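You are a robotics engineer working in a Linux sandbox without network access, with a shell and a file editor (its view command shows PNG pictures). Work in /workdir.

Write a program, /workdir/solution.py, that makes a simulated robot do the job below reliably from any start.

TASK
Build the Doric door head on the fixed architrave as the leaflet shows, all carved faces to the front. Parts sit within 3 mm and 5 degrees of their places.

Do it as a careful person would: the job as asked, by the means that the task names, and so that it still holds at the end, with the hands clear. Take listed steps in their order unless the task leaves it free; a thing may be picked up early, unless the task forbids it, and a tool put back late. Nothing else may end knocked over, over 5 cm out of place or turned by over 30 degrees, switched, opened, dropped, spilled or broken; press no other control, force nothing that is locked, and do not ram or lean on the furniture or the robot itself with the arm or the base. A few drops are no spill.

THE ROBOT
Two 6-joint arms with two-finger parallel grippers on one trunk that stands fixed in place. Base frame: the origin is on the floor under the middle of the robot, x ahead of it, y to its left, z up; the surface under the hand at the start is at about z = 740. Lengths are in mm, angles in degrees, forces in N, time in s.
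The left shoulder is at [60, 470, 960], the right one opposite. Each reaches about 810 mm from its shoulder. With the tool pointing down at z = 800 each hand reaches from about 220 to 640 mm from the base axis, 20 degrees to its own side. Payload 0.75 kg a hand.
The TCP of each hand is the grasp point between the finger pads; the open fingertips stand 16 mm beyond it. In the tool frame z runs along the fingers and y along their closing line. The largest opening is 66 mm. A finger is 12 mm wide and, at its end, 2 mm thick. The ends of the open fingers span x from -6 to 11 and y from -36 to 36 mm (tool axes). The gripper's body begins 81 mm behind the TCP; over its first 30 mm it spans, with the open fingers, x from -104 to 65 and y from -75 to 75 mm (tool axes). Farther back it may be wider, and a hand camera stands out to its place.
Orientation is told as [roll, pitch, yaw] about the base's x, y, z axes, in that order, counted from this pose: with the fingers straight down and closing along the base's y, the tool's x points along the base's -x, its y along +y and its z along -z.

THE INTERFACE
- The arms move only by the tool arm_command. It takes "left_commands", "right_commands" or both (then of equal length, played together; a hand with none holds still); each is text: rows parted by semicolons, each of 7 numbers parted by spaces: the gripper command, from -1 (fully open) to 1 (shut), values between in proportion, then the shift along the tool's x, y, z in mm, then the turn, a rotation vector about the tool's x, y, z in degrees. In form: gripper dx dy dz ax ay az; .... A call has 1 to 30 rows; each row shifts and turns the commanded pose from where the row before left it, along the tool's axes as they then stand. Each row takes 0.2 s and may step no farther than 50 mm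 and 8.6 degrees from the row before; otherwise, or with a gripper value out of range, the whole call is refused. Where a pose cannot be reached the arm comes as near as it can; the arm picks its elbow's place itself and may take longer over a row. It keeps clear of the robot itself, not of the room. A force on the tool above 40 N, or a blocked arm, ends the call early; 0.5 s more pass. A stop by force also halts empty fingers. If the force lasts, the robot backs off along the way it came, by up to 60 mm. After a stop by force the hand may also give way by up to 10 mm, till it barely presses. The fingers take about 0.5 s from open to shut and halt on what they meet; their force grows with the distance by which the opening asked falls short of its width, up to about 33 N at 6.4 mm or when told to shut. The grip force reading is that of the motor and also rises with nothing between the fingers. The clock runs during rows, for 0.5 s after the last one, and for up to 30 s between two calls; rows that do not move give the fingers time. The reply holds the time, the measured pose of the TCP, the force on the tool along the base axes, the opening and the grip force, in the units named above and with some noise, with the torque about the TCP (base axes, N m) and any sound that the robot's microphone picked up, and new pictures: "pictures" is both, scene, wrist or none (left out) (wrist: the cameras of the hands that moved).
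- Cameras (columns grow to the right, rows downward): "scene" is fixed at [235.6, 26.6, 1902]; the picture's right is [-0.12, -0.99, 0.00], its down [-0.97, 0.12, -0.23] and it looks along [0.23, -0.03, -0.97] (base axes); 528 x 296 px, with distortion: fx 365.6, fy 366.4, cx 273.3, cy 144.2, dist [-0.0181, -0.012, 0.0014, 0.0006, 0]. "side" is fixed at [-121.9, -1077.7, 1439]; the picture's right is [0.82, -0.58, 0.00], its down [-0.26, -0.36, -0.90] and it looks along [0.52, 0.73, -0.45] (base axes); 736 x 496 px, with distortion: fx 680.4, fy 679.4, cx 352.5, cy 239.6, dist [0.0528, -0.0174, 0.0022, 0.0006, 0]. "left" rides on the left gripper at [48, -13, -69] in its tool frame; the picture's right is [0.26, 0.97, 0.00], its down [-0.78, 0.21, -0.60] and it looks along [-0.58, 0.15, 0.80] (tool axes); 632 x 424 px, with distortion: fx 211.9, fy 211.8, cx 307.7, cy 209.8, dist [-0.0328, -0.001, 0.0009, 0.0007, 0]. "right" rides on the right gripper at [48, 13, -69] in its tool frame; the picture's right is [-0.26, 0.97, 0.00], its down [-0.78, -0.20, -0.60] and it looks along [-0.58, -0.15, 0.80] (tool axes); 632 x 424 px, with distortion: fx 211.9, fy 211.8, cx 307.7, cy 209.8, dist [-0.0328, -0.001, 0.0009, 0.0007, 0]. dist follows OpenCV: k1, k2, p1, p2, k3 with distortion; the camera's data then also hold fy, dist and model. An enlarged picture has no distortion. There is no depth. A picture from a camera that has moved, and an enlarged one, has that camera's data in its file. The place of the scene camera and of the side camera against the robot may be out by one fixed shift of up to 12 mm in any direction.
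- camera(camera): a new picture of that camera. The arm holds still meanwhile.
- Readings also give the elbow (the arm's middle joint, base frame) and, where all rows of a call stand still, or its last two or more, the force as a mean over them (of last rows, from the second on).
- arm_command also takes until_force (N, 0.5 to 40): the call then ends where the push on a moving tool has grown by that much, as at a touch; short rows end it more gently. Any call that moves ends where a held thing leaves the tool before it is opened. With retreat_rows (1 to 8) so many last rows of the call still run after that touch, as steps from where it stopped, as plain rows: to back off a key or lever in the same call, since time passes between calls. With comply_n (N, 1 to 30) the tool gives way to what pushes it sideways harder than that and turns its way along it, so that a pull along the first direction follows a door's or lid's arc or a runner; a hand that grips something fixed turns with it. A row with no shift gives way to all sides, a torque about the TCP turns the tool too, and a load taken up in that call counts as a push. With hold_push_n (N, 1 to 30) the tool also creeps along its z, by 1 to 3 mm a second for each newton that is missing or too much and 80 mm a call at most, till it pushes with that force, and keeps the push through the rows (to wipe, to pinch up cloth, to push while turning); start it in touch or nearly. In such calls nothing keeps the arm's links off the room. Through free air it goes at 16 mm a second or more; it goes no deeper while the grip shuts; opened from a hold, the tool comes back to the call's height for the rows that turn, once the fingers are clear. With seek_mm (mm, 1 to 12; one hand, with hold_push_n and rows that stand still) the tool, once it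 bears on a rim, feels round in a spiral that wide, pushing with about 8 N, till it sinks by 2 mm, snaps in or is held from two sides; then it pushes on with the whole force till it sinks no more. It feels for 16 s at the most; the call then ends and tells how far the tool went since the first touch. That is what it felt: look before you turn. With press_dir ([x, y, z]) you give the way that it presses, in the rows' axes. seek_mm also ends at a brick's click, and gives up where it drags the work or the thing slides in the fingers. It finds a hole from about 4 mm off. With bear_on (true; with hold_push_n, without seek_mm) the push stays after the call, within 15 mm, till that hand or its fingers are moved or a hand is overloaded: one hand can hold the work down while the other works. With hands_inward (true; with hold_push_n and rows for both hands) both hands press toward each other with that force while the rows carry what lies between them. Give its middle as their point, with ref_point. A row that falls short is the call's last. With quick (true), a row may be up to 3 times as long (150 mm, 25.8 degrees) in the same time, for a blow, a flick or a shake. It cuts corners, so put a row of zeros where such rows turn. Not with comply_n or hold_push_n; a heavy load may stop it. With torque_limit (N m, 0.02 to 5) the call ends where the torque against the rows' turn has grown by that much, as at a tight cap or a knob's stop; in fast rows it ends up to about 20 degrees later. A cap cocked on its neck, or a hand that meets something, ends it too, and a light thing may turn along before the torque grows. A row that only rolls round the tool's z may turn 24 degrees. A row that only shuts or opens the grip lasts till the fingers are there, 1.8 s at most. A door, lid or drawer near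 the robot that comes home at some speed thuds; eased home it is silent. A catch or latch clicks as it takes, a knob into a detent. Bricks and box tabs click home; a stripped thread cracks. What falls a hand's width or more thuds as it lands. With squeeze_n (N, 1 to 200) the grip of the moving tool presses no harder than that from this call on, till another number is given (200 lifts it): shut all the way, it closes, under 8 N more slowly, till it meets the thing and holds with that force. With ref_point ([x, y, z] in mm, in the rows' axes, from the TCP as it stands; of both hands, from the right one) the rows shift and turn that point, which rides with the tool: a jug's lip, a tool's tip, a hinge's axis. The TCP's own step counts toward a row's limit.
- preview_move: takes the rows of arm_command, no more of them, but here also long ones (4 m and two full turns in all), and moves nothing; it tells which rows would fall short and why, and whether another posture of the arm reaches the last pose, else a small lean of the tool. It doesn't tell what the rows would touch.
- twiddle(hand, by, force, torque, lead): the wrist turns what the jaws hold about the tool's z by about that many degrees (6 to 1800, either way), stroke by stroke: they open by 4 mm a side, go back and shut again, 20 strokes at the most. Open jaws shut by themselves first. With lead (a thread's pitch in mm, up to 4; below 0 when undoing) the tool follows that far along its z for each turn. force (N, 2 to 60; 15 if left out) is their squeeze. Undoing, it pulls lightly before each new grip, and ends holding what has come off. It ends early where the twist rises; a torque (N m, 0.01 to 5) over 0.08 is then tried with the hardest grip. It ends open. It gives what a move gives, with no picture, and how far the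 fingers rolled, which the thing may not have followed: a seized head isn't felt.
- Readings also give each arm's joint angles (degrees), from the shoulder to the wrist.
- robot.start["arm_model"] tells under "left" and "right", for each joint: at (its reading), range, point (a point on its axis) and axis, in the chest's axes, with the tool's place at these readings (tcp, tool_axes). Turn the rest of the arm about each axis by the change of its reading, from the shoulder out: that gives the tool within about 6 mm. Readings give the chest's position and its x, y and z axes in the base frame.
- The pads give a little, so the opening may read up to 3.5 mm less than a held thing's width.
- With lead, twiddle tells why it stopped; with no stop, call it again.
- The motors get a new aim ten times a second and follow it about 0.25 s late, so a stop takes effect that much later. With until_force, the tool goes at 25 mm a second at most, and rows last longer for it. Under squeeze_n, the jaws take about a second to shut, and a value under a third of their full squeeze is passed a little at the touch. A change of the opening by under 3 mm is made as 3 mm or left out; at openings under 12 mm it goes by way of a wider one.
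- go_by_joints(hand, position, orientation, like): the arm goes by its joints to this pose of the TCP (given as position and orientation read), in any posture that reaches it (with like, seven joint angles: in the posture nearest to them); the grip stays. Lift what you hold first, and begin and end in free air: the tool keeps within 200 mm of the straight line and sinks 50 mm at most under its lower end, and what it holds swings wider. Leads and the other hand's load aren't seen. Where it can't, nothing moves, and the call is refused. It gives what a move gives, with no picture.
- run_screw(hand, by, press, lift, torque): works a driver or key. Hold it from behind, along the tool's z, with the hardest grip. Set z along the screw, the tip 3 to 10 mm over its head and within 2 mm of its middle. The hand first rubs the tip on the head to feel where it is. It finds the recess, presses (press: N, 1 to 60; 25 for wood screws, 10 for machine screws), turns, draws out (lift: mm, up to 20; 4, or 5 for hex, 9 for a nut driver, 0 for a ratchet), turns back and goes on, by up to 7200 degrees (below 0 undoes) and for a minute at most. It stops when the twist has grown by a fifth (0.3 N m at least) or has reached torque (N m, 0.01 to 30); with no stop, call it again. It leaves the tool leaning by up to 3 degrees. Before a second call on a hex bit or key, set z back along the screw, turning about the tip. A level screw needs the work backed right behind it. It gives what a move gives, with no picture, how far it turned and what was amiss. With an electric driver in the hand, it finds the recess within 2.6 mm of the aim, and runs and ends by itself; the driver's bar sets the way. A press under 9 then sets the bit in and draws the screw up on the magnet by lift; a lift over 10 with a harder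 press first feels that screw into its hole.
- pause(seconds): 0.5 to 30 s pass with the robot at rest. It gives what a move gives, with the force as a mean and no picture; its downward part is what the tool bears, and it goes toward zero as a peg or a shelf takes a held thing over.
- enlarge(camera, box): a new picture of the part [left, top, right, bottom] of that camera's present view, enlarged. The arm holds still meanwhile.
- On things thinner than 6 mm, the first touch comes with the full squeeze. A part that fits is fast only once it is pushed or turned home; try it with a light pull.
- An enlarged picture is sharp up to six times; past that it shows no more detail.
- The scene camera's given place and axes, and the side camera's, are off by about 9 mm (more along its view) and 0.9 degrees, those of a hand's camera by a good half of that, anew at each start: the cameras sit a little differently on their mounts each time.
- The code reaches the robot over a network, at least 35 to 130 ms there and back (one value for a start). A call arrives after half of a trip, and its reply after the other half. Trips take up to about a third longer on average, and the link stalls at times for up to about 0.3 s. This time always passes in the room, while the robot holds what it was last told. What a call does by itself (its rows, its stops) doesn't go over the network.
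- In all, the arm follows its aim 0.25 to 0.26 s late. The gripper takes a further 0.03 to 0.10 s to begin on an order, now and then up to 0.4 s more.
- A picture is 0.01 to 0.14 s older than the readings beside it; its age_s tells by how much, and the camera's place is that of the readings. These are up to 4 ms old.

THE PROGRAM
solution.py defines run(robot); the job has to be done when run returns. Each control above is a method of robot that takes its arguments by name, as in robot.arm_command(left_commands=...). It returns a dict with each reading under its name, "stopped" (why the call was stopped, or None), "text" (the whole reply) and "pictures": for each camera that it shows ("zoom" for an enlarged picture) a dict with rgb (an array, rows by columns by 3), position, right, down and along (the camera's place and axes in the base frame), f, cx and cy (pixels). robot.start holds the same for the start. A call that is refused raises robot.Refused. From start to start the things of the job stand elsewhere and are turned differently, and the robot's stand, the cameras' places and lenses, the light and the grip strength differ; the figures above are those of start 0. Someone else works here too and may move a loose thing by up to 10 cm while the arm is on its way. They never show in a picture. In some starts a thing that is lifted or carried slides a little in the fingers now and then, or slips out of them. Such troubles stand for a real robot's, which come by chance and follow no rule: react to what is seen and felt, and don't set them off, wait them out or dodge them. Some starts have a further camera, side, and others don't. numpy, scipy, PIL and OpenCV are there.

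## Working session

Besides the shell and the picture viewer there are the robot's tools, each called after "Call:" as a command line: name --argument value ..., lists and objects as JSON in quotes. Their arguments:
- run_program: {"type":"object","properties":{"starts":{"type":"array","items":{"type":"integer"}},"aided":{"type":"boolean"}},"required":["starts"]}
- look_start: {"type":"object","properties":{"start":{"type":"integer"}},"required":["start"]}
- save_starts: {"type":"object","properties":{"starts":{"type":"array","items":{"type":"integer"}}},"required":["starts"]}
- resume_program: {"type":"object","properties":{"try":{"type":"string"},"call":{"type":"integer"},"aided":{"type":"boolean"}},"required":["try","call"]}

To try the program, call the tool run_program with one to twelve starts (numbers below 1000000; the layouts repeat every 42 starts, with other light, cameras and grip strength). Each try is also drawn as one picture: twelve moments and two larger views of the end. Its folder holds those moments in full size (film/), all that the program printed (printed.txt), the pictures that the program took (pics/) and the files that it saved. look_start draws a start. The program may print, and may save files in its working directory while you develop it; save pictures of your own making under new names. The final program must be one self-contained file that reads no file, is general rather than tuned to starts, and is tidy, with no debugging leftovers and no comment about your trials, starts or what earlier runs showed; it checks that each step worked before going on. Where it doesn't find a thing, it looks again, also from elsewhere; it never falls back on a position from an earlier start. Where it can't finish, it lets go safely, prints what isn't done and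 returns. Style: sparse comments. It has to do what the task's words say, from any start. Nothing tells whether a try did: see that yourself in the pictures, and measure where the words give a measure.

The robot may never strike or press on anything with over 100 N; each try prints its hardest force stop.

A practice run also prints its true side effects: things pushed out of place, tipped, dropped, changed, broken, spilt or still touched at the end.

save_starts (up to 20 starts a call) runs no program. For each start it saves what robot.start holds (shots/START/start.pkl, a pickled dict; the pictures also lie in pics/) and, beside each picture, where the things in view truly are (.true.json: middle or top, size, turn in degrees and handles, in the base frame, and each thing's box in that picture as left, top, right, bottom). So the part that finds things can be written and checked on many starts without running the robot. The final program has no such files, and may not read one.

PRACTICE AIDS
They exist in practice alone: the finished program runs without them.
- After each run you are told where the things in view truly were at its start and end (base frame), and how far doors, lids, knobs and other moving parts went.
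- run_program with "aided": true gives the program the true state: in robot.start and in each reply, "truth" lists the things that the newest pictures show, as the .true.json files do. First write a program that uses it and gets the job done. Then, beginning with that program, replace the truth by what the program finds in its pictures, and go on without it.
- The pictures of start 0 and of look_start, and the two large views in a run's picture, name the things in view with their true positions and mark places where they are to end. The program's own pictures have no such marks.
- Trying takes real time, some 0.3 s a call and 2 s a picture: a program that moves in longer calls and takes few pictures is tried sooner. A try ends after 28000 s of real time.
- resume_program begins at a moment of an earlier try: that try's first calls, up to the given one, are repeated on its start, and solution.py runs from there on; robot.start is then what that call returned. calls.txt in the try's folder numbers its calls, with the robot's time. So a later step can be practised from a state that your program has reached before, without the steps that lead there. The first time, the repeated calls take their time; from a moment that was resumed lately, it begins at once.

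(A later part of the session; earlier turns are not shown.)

```bash
cd /workdir; cat src/overhead.py src/planning.py
```

```text
from arms import *


# ---------------------------------------------------------------- the view from above

FAR_X, LEFT_Y, DEPTH = 1040, 700, 900


def overhead(robot, fix):
    """Enlarged scene pictures, stitched into a view straight down with one pixel to the millimetre."""
    data = robot.camera(camera='scene')['pictures']['scene']
    wide = Picture(data)
    C = fix @ wide.given
    x, y, height = C[:3, 3] - TABLE_Z * UP
    axes = np.array([[0, -1, 0], [-1, 0, 0], [0, 0, -1.0]])
    K = np.array([[height, 0, LEFT_Y - y], [0, height, FAR_X - x], [0, 0, 1]])
    spots = np.array(list(product(range(200, 961, 20), range(-580, 581, 20), (TABLE_Z, TABLE_Z + 80))))
    uv = wide.project(apply(inv(C), spots))
    uv = uv[wide.inside(uv, 0)]
    tile, first = wide.size / 4, uv.min(0)
    views = [data]
    for cell in np.unique((uv - first) // (0.93 * tile), axis=0):
        corner = np.clip(first + 0.93 * tile * cell - 2, 0, wide.size - tile).astype(int)
        views.append(robot.enlarge(camera='scene', box=[*corner.tolist(), *(corner + tile).astype(int).tolist()])['pictures']['zoom'])
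    rgb = np.zeros((DEPTH, 2 * LEFT_Y, 3), np.uint8)
    for v in views:
        k = np.array([[v['f'], 0, v['cx']], [0, v.get('fy', v['f']), v['cy']], [0, 0, 1]])
        warp = K @ axes @ (fix @ camera_pose(v))[:3, :3] @ np.linalg.inv(k)
        layer = cv2.warpPerspective(v['rgb'], warp, rgb.shape[1::-1], flags=cv2.INTER_CUBIC, borderMode=cv2.BORDER_REPLICATE)
        covers = cv2.warpPerspective(v['rgb'][..., 0] | 1, warp, rgb.shape[1::-1], flags=cv2.INTER_NEAREST) > 0
        gain = np.median((rgb[covers][::50] + 1.0) / (layer[covers][::50] + 1.0), 0) if v is not data and covers.any() else 0.8
        rgb[covers] = np.clip(layer[covers] * gain, 1, 255)
    return Picture(dict(rgb=rgb, f=height, cx=K[0, 2], cy=K[1, 2], position=C[:3, 3], right=axes[0], down=axes[1], along=axes[2]))


TINTS = dict(leaflet=(0.06, 0.9), architrave=(0.08, 0.36), corona=(0.08, 0.3), band=(0.08, 0.3), crown=(0.3, 0.9),
             triglyph=(0.28, 0.9), panel=(0.07, 0.29), dentil=(0.24, 0.62))
LYING = spread((15, 15, 0.2), (0.2, 0.2, 15))


def laid(shape, R, spot):
    """The pose of a part turned by R that rests with its middle over a spot."""
    p = spot - R @ shape.middle
    p[2] = spot[2] - (shape.corners @ R[2]).min()
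    return pose(R, p)


class TopView:
    """Finds parts in the view from above by their tint and outline; it works at half size."""

    def __init__(self, pic, C):
        self.pic, self.C = pic, C
        self.red = cv2.resize(pic.red - np.median(pic.red[150:750, 200:1200]), None, fx=0.5, fy=0.5, interpolation=cv2.INTER_AREA)
        green = ((np.abs(self.red) < 0.055) & (pic.rgb[::2, ::2, 1] > 0)).astype('u1')
        _, labels, stats, _ = cv2.connectedComponentsWithStats(cv2.morphologyEx(green, cv2.MORPH_OPEN, np.ones((9, 9))))
        table = cv2.minAreaRect(hull2(np.argwhere(labels == 1 + stats[1:, 4].argmax())[:, ::-1]))
        self.spare = cv2.fillConvexPoly(np.zeros(green.shape, 'f4'), hull2(cv2.boxPoints(table)), 1)
        self.known = []

    def silhouette(self, body):
        uv = [(self.pic.project(apply(inv(self.C) @ body.T, piece)) - 0.5) / 2 for piece in body.shape.pieces]
        corner = np.floor(np.vstack(uv).min(0)).astype(int) - 3
        mask = np.zeros((np.ceil(np.vstack(uv).max(0)).astype(int) + 4 - corner)[::-1], 'u1')
        for points in uv:
            cv2.fillConvexPoly(mask, hull2(8 * (points - corner)), 1, shift=3)
        return mask, corner

    def claim(self, body):
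        mask, corner = self.silhouette(body)
        self.spare *= 1 - cv2.warpAffine(cv2.dilate(mask, np.ones((3, 3))), np.c_[np.eye(2), corner], self.spare.shape[::-1])
        self.known.append(body)

    def tint(self, kind):
        lo, hi = TINTS[kind]
        tint = np.clip(np.minimum(self.red - lo, hi - self.red) / 0.03, -1, 1)
        if kind == 'leaflet':
            tint = cv2.morphologyEx(cv2.morphologyEx(tint, cv2.MORPH_CLOSE, np.ones((5, 5))), cv2.MORPH_OPEN, np.ones((49, 49)))
        return tint * self.spare

    def slide(self, body, tint, reach):
        """The best place for a body within `reach` pixels, and how well its silhouette suits there."""
        mask, corner = self.silhouette(body)
        ring = cv2.dilate(mask, np.ones((5, 5))) - mask
        pattern, r = (mask / mask.sum() - 0.6 * (body.kind != 'leaflet') * ring / ring.sum()).astype('f4'), int(reach / 2)
        window = cv2.warpAffine(tint, np.c_[np.eye(2), r - corner], (mask.shape[1] + 2 * r, mask.shape[0] + 2 * r))
        _, score, _, (u, v) = cv2.minMaxLoc(cv2.matchTemplate(window, pattern, cv2.TM_CCORR))
        middle = body.middle
        spot = self.spot(self.pic.project(apply(inv(self.C), middle[None]))[0] + 2 * vec(u - r, v - r), middle[2])
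        return score / 1.6, body.moved(at(*(spot - middle)) @ body.T)

    def spot(self, uv, z):
        ray = self.C[:3, :3] @ self.pic.rays(uv)[0]
        return self.C[:3, 3] + ray * (z - self.C[2, 3]) / ray[2]

    def blobs(self, tint, area):
        """The patches of a tint that cover more than so many pixels, each with a pixel deep inside it."""
        _, labels, stats, _ = cv2.connectedComponentsWithStats(cv2.morphologyEx((tint > 0).astype('u1'), cv2.MORPH_OPEN, np.ones((4, 4))))
        for i in np.argsort(-stats[1:, 4]) + 1:
            if 4 * stats[i, 4] > area:
                depth = cv2.distanceTransform((labels == i).astype('u1'), cv2.DIST_L2, 3)
                core = np.argwhere(depth > 0.75 * depth.max())
                yield tuple(stats[i]), 2.0 * core[norm(core - core.mean(0)).argmin(), ::-1]

    def refine(self, body, tint):
        if body.kind == 'leaflet':
            return self.slide(body, tint, 6)
        fit = Fit([self.pic], self.C, None, [body], {body: (body.T, LYING)}, self.known, (4, 3, 2, 1.2, 0.8, 0.8), 200)
        body = body.moved(fit.T[body])
        return max(self.slide(body, tint, 3)[0], 0) * fit.score, body

    def explain(self, kind, blob, tint, rests):
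        """The pose of that kind of part that suits a blob best."""
        shape = SHAPES[kind]
        spot, size = np.r_[self.spot(blob, TABLE_Z + shape.middle[2])[:2], TABLE_Z], norm(shape.hi - shape.lo)
        yaws = np.arange(-105, -74, 1.5) if kind in ('leaflet', 'architrave') else np.arange(0, 360, 2.5 if size > 200 else 12)
        tried = [self.slide(Body(kind, laid(shape, rz(yaw) @ R, spot)), tint, min(0.5 * size, 120)) for R in rests for yaw in yaws]
        tried.sort(key=lambda t: -t[0])
        picked = []
        for score, body in tried:
            if score > max(0.2, tried[0][0] - 0.2) and all(apart(body.T, other.T)[1] > 28 for other in picked):
                picked.append(body)
        results = [self.refine(self.slide(body, tint, 10)[1], tint) for body in picked[:4 + 4 * len(rests)]]
        return max(((score * (1 if body.T[2, 2] > 0.9 else 0.9), body) for score, body in results), default=(0, None), key=lambda r: r[0])

    def find(self, kind, count, tumbled=False):
        """Up to `count` parts of a kind among what is not yet claimed."""
        sizes = np.sort(SHAPES[kind].hi - SHAPES[kind].lo)
        rests = RESTS[:1 if not tumbled else 4 if sizes[2] > 200 else 6]
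        found, results = [], {}
        while len(found) < count:
            tint = self.tint(kind)
            blobs = self.blobs(tint, 0.3 * sizes[0] * sizes[2 if sizes[2] > 200 else 1])
            results = {key: results.get(key) or self.explain(kind, blob, tint, rests) for key, blob in blobs}
            score, body = max(results.values(), default=(0, None), key=lambda r: r[0])
            if score < 0.17:
                break
            note('  found', kind, score, body.middle, rotvec(body.T[:3, :3]))  #D
            self.claim(body)
            found.append(body)
            results = {key: r for key, r in results.items() if r[1] is None or norm(r[1].middle - body.middle) > 2 * sizes[2]}
        return found


class CloseView(TopView):
    """The same for a hand's picture, in which a stray part may also be seen against the known ones."""

    def __init__(self, pic, C, known):
        self.pic, self.C = pic, C
        red = cv2.resize(pic.red, None, fx=0.5, fy=0.5, interpolation=cv2.INTER_AREA)
        uv = 2.0 * np.argwhere(np.ones(red.shape))[:, ::-1] + 0.5
        self.stuff = cast(known, C[:3, 3], pic.rays(uv) @ C[:3, :3].T)[1].reshape(red.shape)
        self.red = red - np.median(np.append(red[self.stuff == TABLE], 0))

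    def tint(self, kind):
        own, behind = REDNESS[SHAPES[kind].stuff[0]], REDNESS[self.stuff]
        self.spare = cv2.erode(((self.stuff < PAPER) & (np.abs(own - behind) > 0.15)).astype('f4'), np.ones((3, 3)))
        unlike = np.clip((np.abs(self.red - behind) - np.where(self.stuff == TABLE, 0, 0.14)) / 0.03, -1, 1)
        return np.minimum(super().tint(kind), unlike * self.spare).astype('f4')
from overhead import *


# ---------------------------------------------------------------- room for the hand

def lattice(xs, ys, zs):
    return np.array(list(product(xs, ys, zs)), float)


def finger_points():
    points = []
    for z in (16, 12, 8, 3, -3, -10, -18, -27, -36, -45, -58):
        s = min((16 - z) / 60, 1)
        xs = np.linspace(-4 - 24 * s, 10 + 18 * s, 3 + int(4 * s))
        points += [(x, 0, z) for x in xs] + [(x, 2 + 24 * s, z) for x in xs[::2]]
    return np.array(points)


FINGER, LENS = finger_points(), vec(48, 0, -69)
PALM = np.vstack([lattice(np.linspace(-36, 30, 6), np.linspace(-78, 78, 12), [-69]), lattice([-36, 30], np.linspace(-78, 78, 9), [-102]),
                  lattice([35, 48, 62], [-27, -13, 0, 13, 27], [-68, -80, -93]),
                  lattice(np.linspace(-119, -59, 5), [-24, -8, 8, 24], [-87, -137]), lattice([-119], [-24, 0, 24], [-112]),
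                  *(np.c_[circle(0, 0, 42, 10), np.full(10, z)] for z in (-125, -160, -200, -240))])


def hand_points(opening):
    one = FINGER + (0, opening / 2, 0)
    return np.vstack([one, one * (1, -1, 1), PALM])


class Obstacles:
    """Upright boxes over the footprints of things; all that lies under a top counts as solid."""

    def __init__(self, bodies, fixtures=()):
        rows = []
        for corners in [apply(b.T, piece) for b in bodies for piece in b.shape.pieces] + list(fixtures):
            (x, y), (a, b), turn = cv2.minAreaRect(corners[:, :2].astype('f4'))
            rows.append((x, y, a / 2, b / 2, np.cos(turn * RAD), np.sin(turn * RAD), corners[:, 2].max()))
        self.boxes = np.array(rows, 'f4').reshape(-1, 7)

    def plus(self, bodies):
        more = Obstacles(bodies)
        more.boxes = np.vstack([self.boxes, more.boxes])
        return more

    def landings(self, shape, turns, start, ray):
        """For each turn, the pose in which a part that comes along a ray first bears on something."""
        P = (shape.P[::len(shape.P) // 50] - shape.middle) @ turns.transpose(0, 2, 1)
        way = np.zeros(len(turns))
        for _ in range(16):
            X = P + (start + way[:, None] * ray)[:, None]
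            way += np.maximum(np.minimum(self.clearance(X) + 2, (TABLE_Z - X[..., 2].min(1)) / ray[2]), 0)
        return [pose(R, start + t * ray - R @ shape.middle) for R, t in zip(turns, way)]

    def clearance(self, P, most=30.0):
        """The least distance of each set of points (..., n, 3) from the boxes."""
        flat = P.reshape(-1, 3).astype('f4')
        best = np.full(len(flat), most, 'f4')
        lo, hi = flat.min(0) - most, flat.max(0) + most
        for x, y, a, b, c, s, top in self.boxes:
            wx, wy = abs(c) * a + abs(s) * b, abs(s) * a + abs(c) * b
            if top > lo[2] and x + wx > lo[0] and x - wx < hi[0] and y + wy > lo[1] and y - wy < hi[1]:
                i = np.flatnonzero(flat[:, 2] < top + most)
                dx, dy, dz = flat[i, 0] - x, flat[i, 1] - y, flat[i, 2] - top
                d = np.array([np.abs(c * dx + s * dy) - a, np.abs(c * dy - s * dx) - b, dz])
                best[i] = np.minimum(best[i], np.sqrt((np.maximum(d, 0) ** 2).sum(0)) + np.minimum(d.max(0), 0))
        return best.reshape(P.shape[:-1]).min(-1)


# ---------------------------------------------------------------- grasps

def pinches(axis, width, centres, risk, angles, play=6.0, skews=(0,), tips=(0,), backs=(0,)):
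    """Grasps that close along an axis of a part, with the pads at the centres, turned about that axis by the angles.

    With `skews` and `tips` the fingers come askew by so many degrees, and turn or tip the standing part as they shut;
    `backs` make the grip shallower by so many mm.
    """
    e, start = np.eye(3)[axis], -UP if axis < 2 else vec(0, 1, 0)
    rows = []
    for centre, angle, flip, skew, tip, back in product(centres, angles, (1, -1), skews, tips, backs):
        z = rot(angle * e) @ start
        T = pose(np.array([np.cross(flip * e, z), flip * e, z]).T, centre - back * z) @ at(*-PAD)
        taking = nudge(T, vec(0, 0, 0, tip, 0, skew), vec(*centre))
        rows.append((T, taking, width, min(width + 2 * play, Arm.OPEN), risk + abs(skew) / 20 + abs(tip) / 12 + back / 3))
    return rows


class Grasps:
    """Tool poses in a part's frame when holding and when taking it, with width, opening to come with, and risk."""

    def __init__(self, *groups):
        self.T, self.taking, self.width, self.opening, self.risk = (np.array(c, float) for c in zip(*sum(groups, [])))
        self.points = np.array([np.vstack([hand_points(opening), hand_points(width)[:2 * len(FINGER)]])
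                                for opening, width in zip(self.opening, self.width)], 'f4')

    def distrust(self, g):
        P = apply(self.taking, PALM[::25])
        self.risk += 1.5 * np.exp(-(norm(P - P[g]).mean(1) / 30) ** 2)

    def blindness(self, shape):
        """The risk that comes of the camera's standing too steeply over the part to see its foot."""
        eye = apply(self.T, LENS[None])[:, 0]
        beside = np.maximum(eye - shape.hi, shape.lo - eye)[:, :2].max(1)
        return np.maximum(28 - np.arctan2(beside, eye[:, 2]) / RAD, 0) / 3

    def costs(self, arm, body, obstacles, lift=0.0, least=1.1, taking=False):
        """How awkward each grasp is for a part that is also to be held `lift` mm higher."""
        tools = body.T @ (self.taking if taking else self.T)
        q = np.array([arm.joints(raised(tools, h)) for h in (0, lift)])
        usable = arm.chain.allows(q).all(0) & (tools[:, 2, 2] < -0.2)
        if taking and (body.T[2, 2] < 0.9 or body.perched):
            usable &= (self.taking == self.T).all((1, 2))
        i = np.flatnonzero(usable)
        P = apply(tools[i].astype('f4'), self.points[i])
        above = P[..., 2].min(1, initial=np.inf) > TABLE_Z + least + 0.7
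        i, P, cost = i[above], P[above], np.full(len(tools), np.inf)
        if len(i):
            q, (blades, palm, shut) = q[:, i], np.split(P, [2 * len(FINGER), -2 * len(FINGER)], 1)
            around = obstacles.plus([body])
            room = np.min([around.clearance(blades, 10), 0.6 * around.clearance(palm, 16), obstacles.clearance(shut, 10) + 1], 0)
            strain = (np.maximum(55 - q[..., 2].min(0), 0) / 12) ** 2 + np.maximum(25 - q[..., 4].min(0), 0) / 6
            strain += np.maximum(np.abs(q[0, :, 5]) - 110, 0) / 60 + np.maximum(np.abs(q[0, :, 3]) - 90, 0) / 30
            cost[i] = np.where(room > least, self.risk[i] + strain + 1.5 * (1 + tools[i, 2, 2]) + 5 / np.maximum(room, 1), np.inf)
        return cost


def held_as(arm):
    return Grasps([(inv(arm.hold), inv(arm.hold), arm.gap, arm.release, 0)])


def shoves(body, heading):
    """Poses of the shut fingers behind a part that is to be pushed along the y axis turned by the heading."""
    frame = inv(body.T) @ pose(rz(heading), body.middle)
    _, rear, foot = apply(inv(frame), body.shape.corners).min(0)
    rows = pinches(1, 0, [(0, rear - gap, foot + 14) for gap in (9, 20)], 0, TILTS[::3], 0, tips=(-20, 0, 20, 40))
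    return Grasps([(frame @ T, frame @ T, 0, 0, 0) for _, T, *_ in rows])


ROUND, TILTS = np.arange(0, 360, 10), np.arange(-60, 61, 5)
GRASPS = dict(
    triglyph=Grasps(pinches(0, 52, [(0, -7, 53), (0, 7, 53)], 0.3, ROUND), pinches(0, 52, [(0, 0, 33)], 0.6, ROUND),
                    pinches(1, 40, [(0, 0, 53), (0, 0, 33)], 0.3, ROUND), pinches(1, 40, [(-15, 0, 53), (15, 0, 53)], 0.6, TILTS)),
    panel=Grasps(pinches(1, 33, [(0, 0.6, 50)], 0.9, np.arange(-75, 76, 5)),
                 pinches(1, 33, [(x, 0.6, 42) for x in (-8, 0, 8)], 0.4, np.arange(-75, 76, 5)),
                 pinches(1, 33, [(0, 0.6, 32.5)], 0.6, ROUND),
                 pinches(1, 28.1, [(x, 3.05, 57.5) for x in (-23, 23)], 1.2, np.arange(-75, 76, 5), 8),
                 pinches(1, 33, [(0, 0.6, 42)], 1.0, (-60, -50, -40, -30, 30, 40, 50, 60), 16, (-45, -35, -25, -15, 15, 25, 35, 45)),
                 pinches(1, 33, [(0, 0.6, 45)], 1.0, range(-45, 46, 15), 16, (-20, 0, 20), (-30, -22, -14, 14, 22, 30)),
                 pinches(0, 61.1, [(0, 15, 32.5), (0, 17.5, 32.5), (0, -14, 32.5), (0, -15.8, 32.5)], 5.0, ROUND)),
    dentil=Grasps(pinches(0, 28, [(0, -13, 15)], 0, np.arange(-60, 66, 5), 5), pinches(0, 28, [(0, -9, 11.5)], 0.7, ROUND, 5, backs=(0, 4)),
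                  pinches(1, 27.7, [(0, -4.05, 15), (0, -4.05, 11.5)], 0.7, ROUND, 5, backs=(0, 4)),
                  pinches(2, 23, [(0, -7, 11.5), (0, -3, 11.5)], 0.7, ROUND, 5, backs=(0, 4)),
                  pinches(0, 28, [(0, -9, 14)], 2.5, TILTS[::2], 10, (-30, -15, 15, 30)),
                  pinches(1, 27.7, [(0, -4.05, 14)], 3.0, TILTS[::2], 10, (-30, -15, 15, 30))))


def board_grasps(kind, width, z):
    """For one hand near the middle, and for two at the ends, where the cameras had best look past the ends."""
    half = SHAPES[kind].hi[0]
    GRASPS[kind] = Grasps(*(pinches(1, width, [(x, 0, z)], (x / 20) ** 2, TILTS) for x in range(-45, 46, 15)))
    ends = Grasps(pinches(1, width, [(s * (half - d), 0, z) for s in (-1, 1) for d in (20, 35, 50)], 0, TILTS))
    ends.risk += np.maximum(half + 50 - np.abs(apply(ends.T, LENS[None])[:, 0, 0]), 0) / 15
    return ends


BOARDS = dict(band=board_grasps('band', 42, 26), corona=board_grasps('corona', 58, 13.5), crown=board_grasps('crown', 57.8, 20))


# ---------------------------------------------------------------- paths

def ease(t):
    t = np.clip(t, 0, 1)
    return t * t * (3 - 2 * t)


def lifted(arm, T, by, reach=585):
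    """The tool so much higher, and drawn in as far as the wrist's reach then demands."""
    wrist = T[:3, 3] - T[:3, 2] * Chain.HAND - apply(arm.base(), arm.chain.shoulder)
    out = np.sqrt(max(max(norm(wrist), reach) ** 2 - (wrist[2] + by) ** 2, 1))
    return at(*wrist[:2] * min(out / norm(wrist[:2]) - 1, 0), by) @ T


STEPS = np.linspace(0, 1, 41)
ACROSS, ARCH = ease((STEPS - 0.12) / 0.76), ease(STEPS / 0.3) * ease((1 - STEPS) / 0.3)
HEIGHTS = (0, 15, 30, 50, 75, 100, 130, 165, 200)
BOWS = sorted(product(HEIGHTS, (0, 50, 110)), key=lambda b: b[0] + 1.5 * b[1])


def timed(arms, tools, P, obstacles, margin=1.0):
    """Joint paths through the tool poses, slow at both ends; None unless they are in reach and keep the points P clear."""
    q = np.array([arm.joints(T) for arm, T in zip(arms, tools)])
    jumps = np.abs(np.diff(q, axis=1)).max((0, 2))
    if jumps.max() > 25 or not arms[0].chain.allows(q[:, 4:-4], 8).all():
        return None
    room = np.minimum(obstacles.clearance(P), P[..., 2].min(1) - TABLE_Z)
    gone = [norm(P - P[i]).mean(1) for i in (0, -1)]
    need = np.minimum(20, np.minimum(room[0] + 0.15 * gone[0], room[-1] + 0.15 * gone[1]) - 2)
    if (room < np.minimum(need, margin * need)).any():
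        return None
    # a stretched arm or a board's weight turns speed into readings of force
    elbow, heavy = q[:, 1:, 2].min(0), arms[0].held and arms[0].held.kind in BOARDS
    top_step = np.clip(0.3 * (elbow - 15), 10, 22) if heavy else 44
    top_turn = np.clip(0.12 * (elbow - 25), 2.5, 10)
    pace = np.maximum(norm(np.diff(P, axis=0)).max(1) / np.minimum(10 + 0.3 * np.minimum(*gone)[1:], top_step),
                      np.maximum(jumps / 10, np.abs(np.diff(q[..., :3], axis=1)).max((0, 2)) / top_turn))
    clock = np.r_[0, np.cumsum(pace + 1e-6)]
    ticks = np.linspace(0, clock[-1], int(clock[-1]) + 2)[1:]
    return {arm: list(np.array([np.interp(ticks, clock, joint) for joint in path.T]).T) for arm, path in zip(arms, q)}


def route(arm, start, end, obstacles, points, margin=1.0, bows=BOWS):
    """A joint path that bows up and back as little as it needs to keep the points (tool frame) clear; None if there is none."""
    by_joints = [arm.tool(start + k * (end - start)) for k in ACROSS]
    upright = [pose(blend(by_joints[0], by_joints[-1], k)[:3, :3], T[:3, 3]) for k, T in zip(ACROSS, by_joints)]
    heavy = arm.held and arm.held.kind in BOARDS
    ways = [upright] if heavy else [upright, by_joints] if arm.held else [by_joints]
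    for (height, back), plain in product(bows, ways):
        tools = np.array([lifted(arm, at(-back * h) @ T, height * h, 550 if heavy else 585) for T, h in zip(plain, ARCH)])
        paths = timed([arm], [tools], apply(tools, points), obstacles, margin)
        if paths:
            return paths[arm]
    return None


def shared_route(arms, goal, obstacles):
    """The same for a board that both hands hold."""
    body = arms[0].held
    points = np.vstack([body.shape.P[::12]] + [apply(inv(arm.hold), hand_points(arm.gap)) for arm in arms])
    starts = [arm.tool() @ arm.hold for arm in arms]
    lead = np.abs(goal[2, 3] - starts[0][2, 3]) * (ease(STEPS / 0.5) - ACROSS)[::1 if goal[2, 3] > starts[0][2, 3] else -1]
    for margin, height in product((1, 0.5), HEIGHTS):
        poses = [np.array([raised(blend(T, goal, k), h) for k, h in zip(ACROSS, lead + height * ARCH)]) for T in starts]
        paths = timed(arms, [T @ inv(arm.hold) for arm, T in zip(arms, poses)], apply(poses[0], points), obstacles, margin)
        if paths:
            return paths
    return None
```

```bash
cd /workdir; cat src/world.py
```

```text
from planning import *
from scipy.spatial.transform import Rotation


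# ---------------------------------------------------------------- what stands where

COUNTS = dict(triglyph=4, panel=3, band=1, dentil=8, corona=1, crown=1)
ENTRY = dict(triglyph=12.0, panel=FRIEZE_H, band=12.0, dentil=BAND_H - SLOT_Z, corona=9.0, crown=9.0)
STOPS = dict(panel=(0, 10, 20, 28, 36, 44), dentil=(0, 6))
AIM_Y = dict(triglyph=-0.4, panel=-0.4)
DROOP = pose(rx(3.7), (0, 0.5, 0))
HALF_TURN = pose(rz(180))
TURNS = np.array([rz(yaw) @ R for R in RESTS for yaw in range(0, 360, 12)] + list(Rotation.random(2000, 0).as_matrix()))
COVERS = dict(triglyph='band', panel='band', band='corona', dentil='corona', corona='crown')
SMALL, TWO_FACED = ('triglyph', 'panel', 'dentil'), ('triglyph', 'corona', 'crown')


class World(Arms):
    """The poses of all things, kept up to date from the scene camera and the hands' cameras."""

    def __init__(self, robot):
        super().__init__(robot)
        self.fix, self.frame, self.bodies, self.sight, self.lost = np.eye(4), None, [], None, {}
        self.reseated, self.audited, self.searches = Counter(), set(), 0
        self.eye = vec(*robot.start['pictures']['scene']['position'])

    def parts(self, kind):
        return [b for b in self.bodies if b.kind == kind]

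    def loose(self, *kinds):
        return [b for b in self.bodies if b.kind in kinds and b.seat is None]

    def seated(self, kind, index=0):
        return next((b for b in self.parts(kind) if b.seat == index), None)

    def remove(self, body):
        self.bodies.remove(body)
        self.lost[body.kind] = body.T

    def add(self, body):
        """Panels and dentils look the same upside down; they are taken to have turned as little as may be."""
        if body.kind in ('panel', 'dentil'):
            flipped = body.T @ pose(ry(180), (0, 0, body.shape.hi[2]))
            body.T = min(body.T, flipped, key=lambda T: apart(T, self.lost.get(body.kind, self.frame.T))[1])
        self.bodies.append(body)

    def free_seats(self, kind):
        return [i for i in range(COUNTS[kind]) if not self.seated(kind, i)]

    def seat_pose(self, kind, index=0, ideal=False):
        def under(other, k=0):
            body = None if ideal else self.seated(other, k)
            return body.T if body else self.seat_pose(other, k, True)

        if kind == 'triglyph':
            return self.frame.T @ at(TENONS[index], 0, FRIEZE_Z)
        if kind == 'panel':
            a, b = (apply(inv(self.frame.T) @ under('triglyph', index + k), vec(x, 0, 0)) for k, x in ((0, 22), (1, -22)))
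            return self.frame.T @ pose(rz((b - a)[1] / (b - a)[0] / RAD), np.r_[(a + b)[:2] / 2, FRIEZE_Z])
        if kind == 'band':
            return self.frame.T @ at(0, BAND_Y, FRIEZE_Z + FRIEZE_H)
        if kind == 'dentil':
            return under('band') @ at(SLOTS[index], -21.4, SLOT_Z)
        return under('band') @ at(0, CORONA_Y, BAND_H) if kind == 'corona' else under('corona') @ at(0, CROWN_Y, CORONA_H)

    def rest(self, kind, index, ideal=False):
        """The pose of a seated part and its covariance; a dentil hangs forward in its slot."""
        T = self.seat_pose(kind, index, ideal)
        if kind == 'dentil':
            return T @ DROOP, spread((0.3, 0.3, 0.15), (0.3, 0.8, 0.4))
        return T, spread((0.3, 0.3, 0.15), (0.05, 0.2, 0.08) if kind in BOARDS else 0.3)

    def obstacles(self, arms, without=None):
        fixtures = [apply(self.both[0].base(), box(-200, 188, -700, 700, 0, 836))]
        for arm in self.both:
            (x, y, _), side = arm.chain.shoulder, arm.side
            fixtures.append(apply(arm.base(), box(x - 100, x + 100, y - 100, y + 100, 0, 1020)))
            if arm not in arms:
                fixtures.append(apply(arm.base(), box(x - 100, x + 85, 120 * side, y, 0, 1350)))
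        return Obstacles([b for b in self.bodies if b is not without and all(b is not arm.held for arm in arms)], fixtures)

    def first_survey(self):
        pic = overhead(self.robot, self.fix)
        C = pic.given
        for again in (False, True):
            view = TopView(pic, C)
            found = [b for kind in TINTS for b in view.find(kind, COUNTS.get(kind, 1))]
            parts = [b for b in found if b.kind != 'leaflet']
            if len(parts) < 5 or not any(b.kind == 'architrave' for b in parts):
                raise Setback('the architrave and its parts are not to be seen')
            priors = {b: (b.T, spread((80, 80, 0.2), (0.2, 0.2, 80))) for b in parts}
            fit = Fit([pic], C, (pic.given, spread((6, 6, 16), 0.7)), parts, priors, (), (6, 5, 4, 3, 2, 1.5, 1, 0.8)[4 * again:], 150)
            C = fit.C
            note('scene', offset(C, pic.given, C[:3, 3]), fit.score)  #D
        self.fix, self.bodies = C @ inv(pic.given) @ self.fix, found
        self.frame = self.parts('architrave')[0]
        for b in parts:
            b.T = laid(b.shape, rz(rotvec(fit.T[b][:3, :3])[2]), np.r_[apply(fit.T[b], b.shape.middle)[:2], TABLE_Z])
        for b in parts:
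            self.tell_front(b, pic, C)
        keep('survey', pic, C, found)  #D

    def survey(self):
        """Finds the parts anew that are no longer where they were."""
        pic = overhead(self.robot, self.fix)
        view = TopView(pic, pic.given)
        for b in [b for b in self.bodies if b.seat is not None and not self.seated(COVERS.get(b.kind))]:
            fit = Fit([pic], pic.given, None, [b], {b: (b.T, spread(1, 0.3))}, self.surroundings(b), (2, 1.2, 0.8), 200)
            note('  stays', b.kind, b.seat, fit.score, fit.count[b])  #D
            b.doubtful = fit.count[b] > 25 and fit.score < 0.33
            if b.doubtful and fit.score < 0.15:
                self.remove(b)
        for b in self.bodies:
            if b.perched or b.kind not in COUNTS:
                view.claim(b)
        for b in [b for kind in TINTS if kind in COUNTS for b in self.parts(kind) if not b.perched]:
            score, now = view.refine(b, view.tint(b.kind))
            mm, deg = apart(b.T, now.T)
            note('  still', b.kind, score, mm, deg)  #D
            if score > 0.25 and mm < 6 and deg < 10:
                b.T = now.T if mm > 1.5 or deg > 2 else b.T
                view.claim(b)
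            else:
                self.remove(b)
        for kind in TINTS:
            for b in view.find(kind, COUNTS.get(kind, 1) - len(self.parts(kind)), kind in COUNTS):
                self.add(b)
                b.doubtful = kind in COUNTS
                self.tell_front(b, pic, pic.given)
        keep('survey', pic, pic.given, self.bodies)  #D

    def tell_front(self, body, pic, C):
        """The crown's front shows by its outline, the corona's by its pins and a triglyph's by its grooves."""
        def suits(T):
            if body.kind == 'crown':
                view = TopView(pic, C)
                return view.slide(body.moved(T), view.tint('crown'), 4)[0]
            P = lattice((-122, -120, -118, 118, 120, 122), (-6, -4, -2), [CORONA_H + 5])
            return sample(pic.red, pic.project(apply(inv(C) @ T, P))[None]).mean()

        if body.kind == 'triglyph':
            if body.T[:2, 1] @ body.T[:2, 3] < 0:
                body.T = body.T @ HALF_TURN
            body.facing = 4.0
            self.refit(body, [pic], C, [b for b in self.bodies if b is not body], spread((3, 3, 0.1), (0.1, 0.1, 3)))
        elif body.kind in TWO_FACED:
            lead = suits(body.T) - suits(body.T @ HALF_TURN)
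            body.T, body.facing = body.T if lead > 0 else body.T @ HALF_TURN, 400 * abs(lead)
            note('   facing', body.kind, 400 * lead)  #D

    def all_in_place(self):
        """Whether the scene camera shows no bare table where a loose part should lie."""
        pic = Picture(self.robot.camera(camera='scene')['pictures']['scene'])

        def redness(P):
            uv = pic.project(apply(inv(self.fix @ pic.given), P))
            return sample(pic.red, uv[None])[0][pic.inside(uv)]

        table = np.percentile(redness(lattice(range(240, 800, 20), range(-500, 500, 20), [TABLE_Z])), 30)
        for b in self.bodies:
            if b.seat is None and b.kind in COUNTS:
                reach = max(b.shape.hi[0] - 40, 0)
                red = redness(apply(b.T, b.shape.middle + np.outer((-1.15, 0, 1.15), (reach, 0, 0)))) - table
                if (red < 0.06).any():
                    note('MOVED', b.kind, b.middle, 100 * red)  #D
                    return False
        return True

    def refit(self, body, pics, C, others, cov, guesses=(), sigmas=(3, 2, 1.3, 0.8)):
        """Fits one body anew, also turned round if its faces can be mistaken."""
        def fitted(T):
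            guess = body.moved(T)
            return Fit(pics, C, None, [guess], {guess: (T, cov)}, others, sigmas)

        fit = max(map(fitted, [body.T, *guesses]), key=lambda f: f.support)
        if body.kind in TWO_FACED and body.facing < 30 and fit.score > 0.15:
            other = fitted(fit.bodies[0].T @ HALF_TURN)
            body.facing += fit.support - other.support
            note('   facing', body.kind, fit.support, other.support, body.facing)  #D
            if body.facing < 0:
                fit, body.facing = other, -body.facing
        note('  refit', body.kind, fit.score, int(sum(fit.count.values())), offset(fit.bodies[0].T, body.T, body.middle))  #D
        if fit.score > 0.2:
            body.T = fit.bodies[0].T
        return fit

    def look(self, arm, focus=None, skip=None):
        """Corrects the arm's calibration by the things that its camera sees; `focus` points get an enlarged picture."""
        pics = [Picture(self.robot.camera(camera=arm.name)['pictures'][arm.name])]
        wide = pics[0]
        arm.q = arm.chain.joints(wide.given @ inv(arm.lens))
        C, doubt, _ = arm.expect(arm.q)
        if focus is not None:
            uv = np.clip(wide.project(apply(inv(C), focus)), 0, wide.size)
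            size = np.round(wide.size * max(((np.ptp(uv, axis=0) + 30) / wide.size).max(), 0.3))
            corner = np.clip(np.round((uv.min(0) + uv.max(0) - size) / 2), 0, wide.size - size)
            if size[0] < 0.8 * wide.size[0]:
                pics.append(Picture(self.robot.enlarge(camera=arm.name, box=np.r_[corner, corner + size].astype(int).tolist())['pictures']['zoom']))
        if arm.held:
            arm.held.T = arm.tool() @ arm.hold
        marks = [b for b in self.bodies if b.kind != 'leaflet' and b is not skip and all(b is not a.held for a in self.both)]
        others = [b for b in self.bodies if b not in marks] + [f for a in self.both for f in fingers(a.tool(), a.gap)]
        priors = {b: (b.T, spread((0.9, 0.9, 0.1), (0.2, 0.2, 1.0))) if b.seat is None else self.rest(b.kind, b.seat, True)
                  for b in marks if b is not self.frame}
        d = np.sqrt(np.diag(doubt))
        blur = wide.f[0] * np.hypot(d[:3].max() / 250, d[3:].max() * RAD)
        starts = [C]
        if blur > 2.5:
            starts += rough_poses(wide, C, marks, others, 2.2 * blur + 6, d[3:].max() * vec(-1.6, -0.8, 0, 0.8, 1.6), d[:3].max() * vec(-1.2, 0, 1.2))
        sigmas = (5, 4, 3, 2.2, 1.5, 1) if blur > 2.5 else (2.5, 1.6, 1.0, 0.8)
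        fit = max((Fit([wide], start, (C, doubt), marks, priors, others, sigmas, 150) for start in starts), key=lambda f: f.support)
        if len(pics) > 1 or blur > 2.5:
            fit = Fit(pics, fit.C, (C, doubt), marks, priors, others, (2, 1.4, 1.0, 0.8), 300)
        good = fit.score > 0.25 and fit.support > 5
        note('  look', arm.name[0], 'blur', blur, 'score', fit.score, int(sum(fit.count.values())), offset(fit.C, C, C[:3, 3]),  #D
             [b.kind[0] + '%.0f' % (100 * fit.scores[b]) for b in marks if fit.count[b] > 30 and fit.scores[b] < 0.25])  #D
        if good:
            arm.learn(arm.q, fit.C, fit.cov[:6, :6])
            for b in marks:
                if b.seat is not None and fit.count[b] > 100:
                    b.T = fit.T[b]
        self.sight = pics, arm.tool() @ arm.mount()
        keep('look', pics, self.sight[1], self.bodies, arm)  #D
        return good

    def surroundings(self, body):
        return [b for b in self.bodies if b is not body] + [f for a in self.both for f in fingers(a.tool(), a.gap)]

    def likeliest(self, body, guesses, cov, count=10):
        """Those of many rough poses that suit the last look best, each drawn to the edges there."""
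        (pic, *_), C = self.sight
        others = [b for b in self.surroundings(body) if b.kind == 'finger' or b.shape.depth(apply(inv(b.T), body.middle)) < 60]

        def support(T):
            outline = Outline(pic, C, [body.moved(T)], others, 6.0, 100)
            if len(outline.who) < 10:
                return 0
            outline.search(12)
            outline.match(5)
            return (outline.fit - 0.25).sum()

        rough = [body.moved(T) for T in sorted(guesses, key=support)[-2 * count:]]
        fits = [Fit([pic], C, None, [b], {b: (b.T, cov)}, others, (6, 4, 3, 2), 100) for b in rough]
        return [fit.bodies[0].T for fit in sorted(fits, key=lambda f: f.support)[-3:]]

    def inspect(self, body, cov, guesses=()):
        """Fits a body to the pictures of the last look."""
        others, (pics, C) = self.surroundings(body), self.sight
        fit = self.refit(body, pics[:1], C, others, cov, guesses)
        if len(pics) > 1 and fit.score > 0.2:
            fit = self.refit(body, pics, C, others, cov, (), (2, 1.4, 1.0, 0.8))
        keep('inspect', pics, C, [body], others)  #D
        return fit

    def locate(self, kind):
        """A small part of this kind that the last look shows where none is known, however it lies; or None."""
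        (pic, *_), C = self.sight
        body, eye = Body(kind), C[:3, 3]
        view, obstacles = CloseView(pic, C, self.surroundings(body)), Obstacles(self.bodies)
        tint = view.tint(kind)
        for _, blob in list(view.blobs(tint, 0.15 * np.prod(np.sort(body.shape.hi - body.shape.lo)[:2])))[:3]:
            ray = C[:3, :3] @ pic.rays(blob)[0]
            if ray[2] < -0.25:
                seats = [self.rest(kind, i)[0] for i in self.free_seats(kind)]
                poses = [T for T in seats if norm(np.cross(body.moved(T).middle - eye, ray)) < 25]
                poses += obstacles.landings(body.shape, TURNS, eye + 90 * ray, ray)
                tried = sorted((view.slide(body.moved(T), tint, body.shape.hi[2] * 0.7) for T in poses), key=lambda t: -t[0])
                body.T = tried[0][1].T
                guesses = self.likeliest(body, [b.T for _, b in tried[:250]], spread(5, 10), 20)
                score = self.inspect(body, spread(3, 5), guesses).score
                note('  locate', kind, blob, tried[0][0], score, body.middle, body.T[2, :3] * 10)  #D
                if score > 0.33 and view.slide(body, tint, 3)[0] > 0.27:
                    return body
        return None

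    def miss(self, body, index, spot=(0, 0, 0)):
        """How far, against what is allowed, the last look shows a spot of a part from its seat; infinite if it isn't seen."""
        (seat, cov), last = self.rest(body.kind, index), body.T
        guesses = [raised(seat, h) for h in np.arange(3, ENTRY[body.kind] + 3, 4)] + [last, raised(last, -4)]
        body.T = seat
        snug = self.inspect(body, 2 * cov)
        snug_pose, body.T = body.T, seat
        free = self.inspect(body, spread(2, 2), guesses)
        note('  MISS', body.kind, index, snug.score, snug.support, offset(snug_pose, seat, apply(seat, vec(*spot))), free.score, free.support, offset(body.T, seat, apply(seat, vec(*spot))))  #D
        if snug.score > 0.27 and (snug.support > 0.8 * free.support or body.T[2, 3] < seat[2, 3] + 0.5):
            body.T = snug_pose
        elif free.score < 0.25:
            body.T = last
            return np.inf
        e = offset(body.T, seat, apply(seat, vec(*spot)))
        return max(norm(e[:3]) / 2.3, norm(e[3:]) / 4)
```

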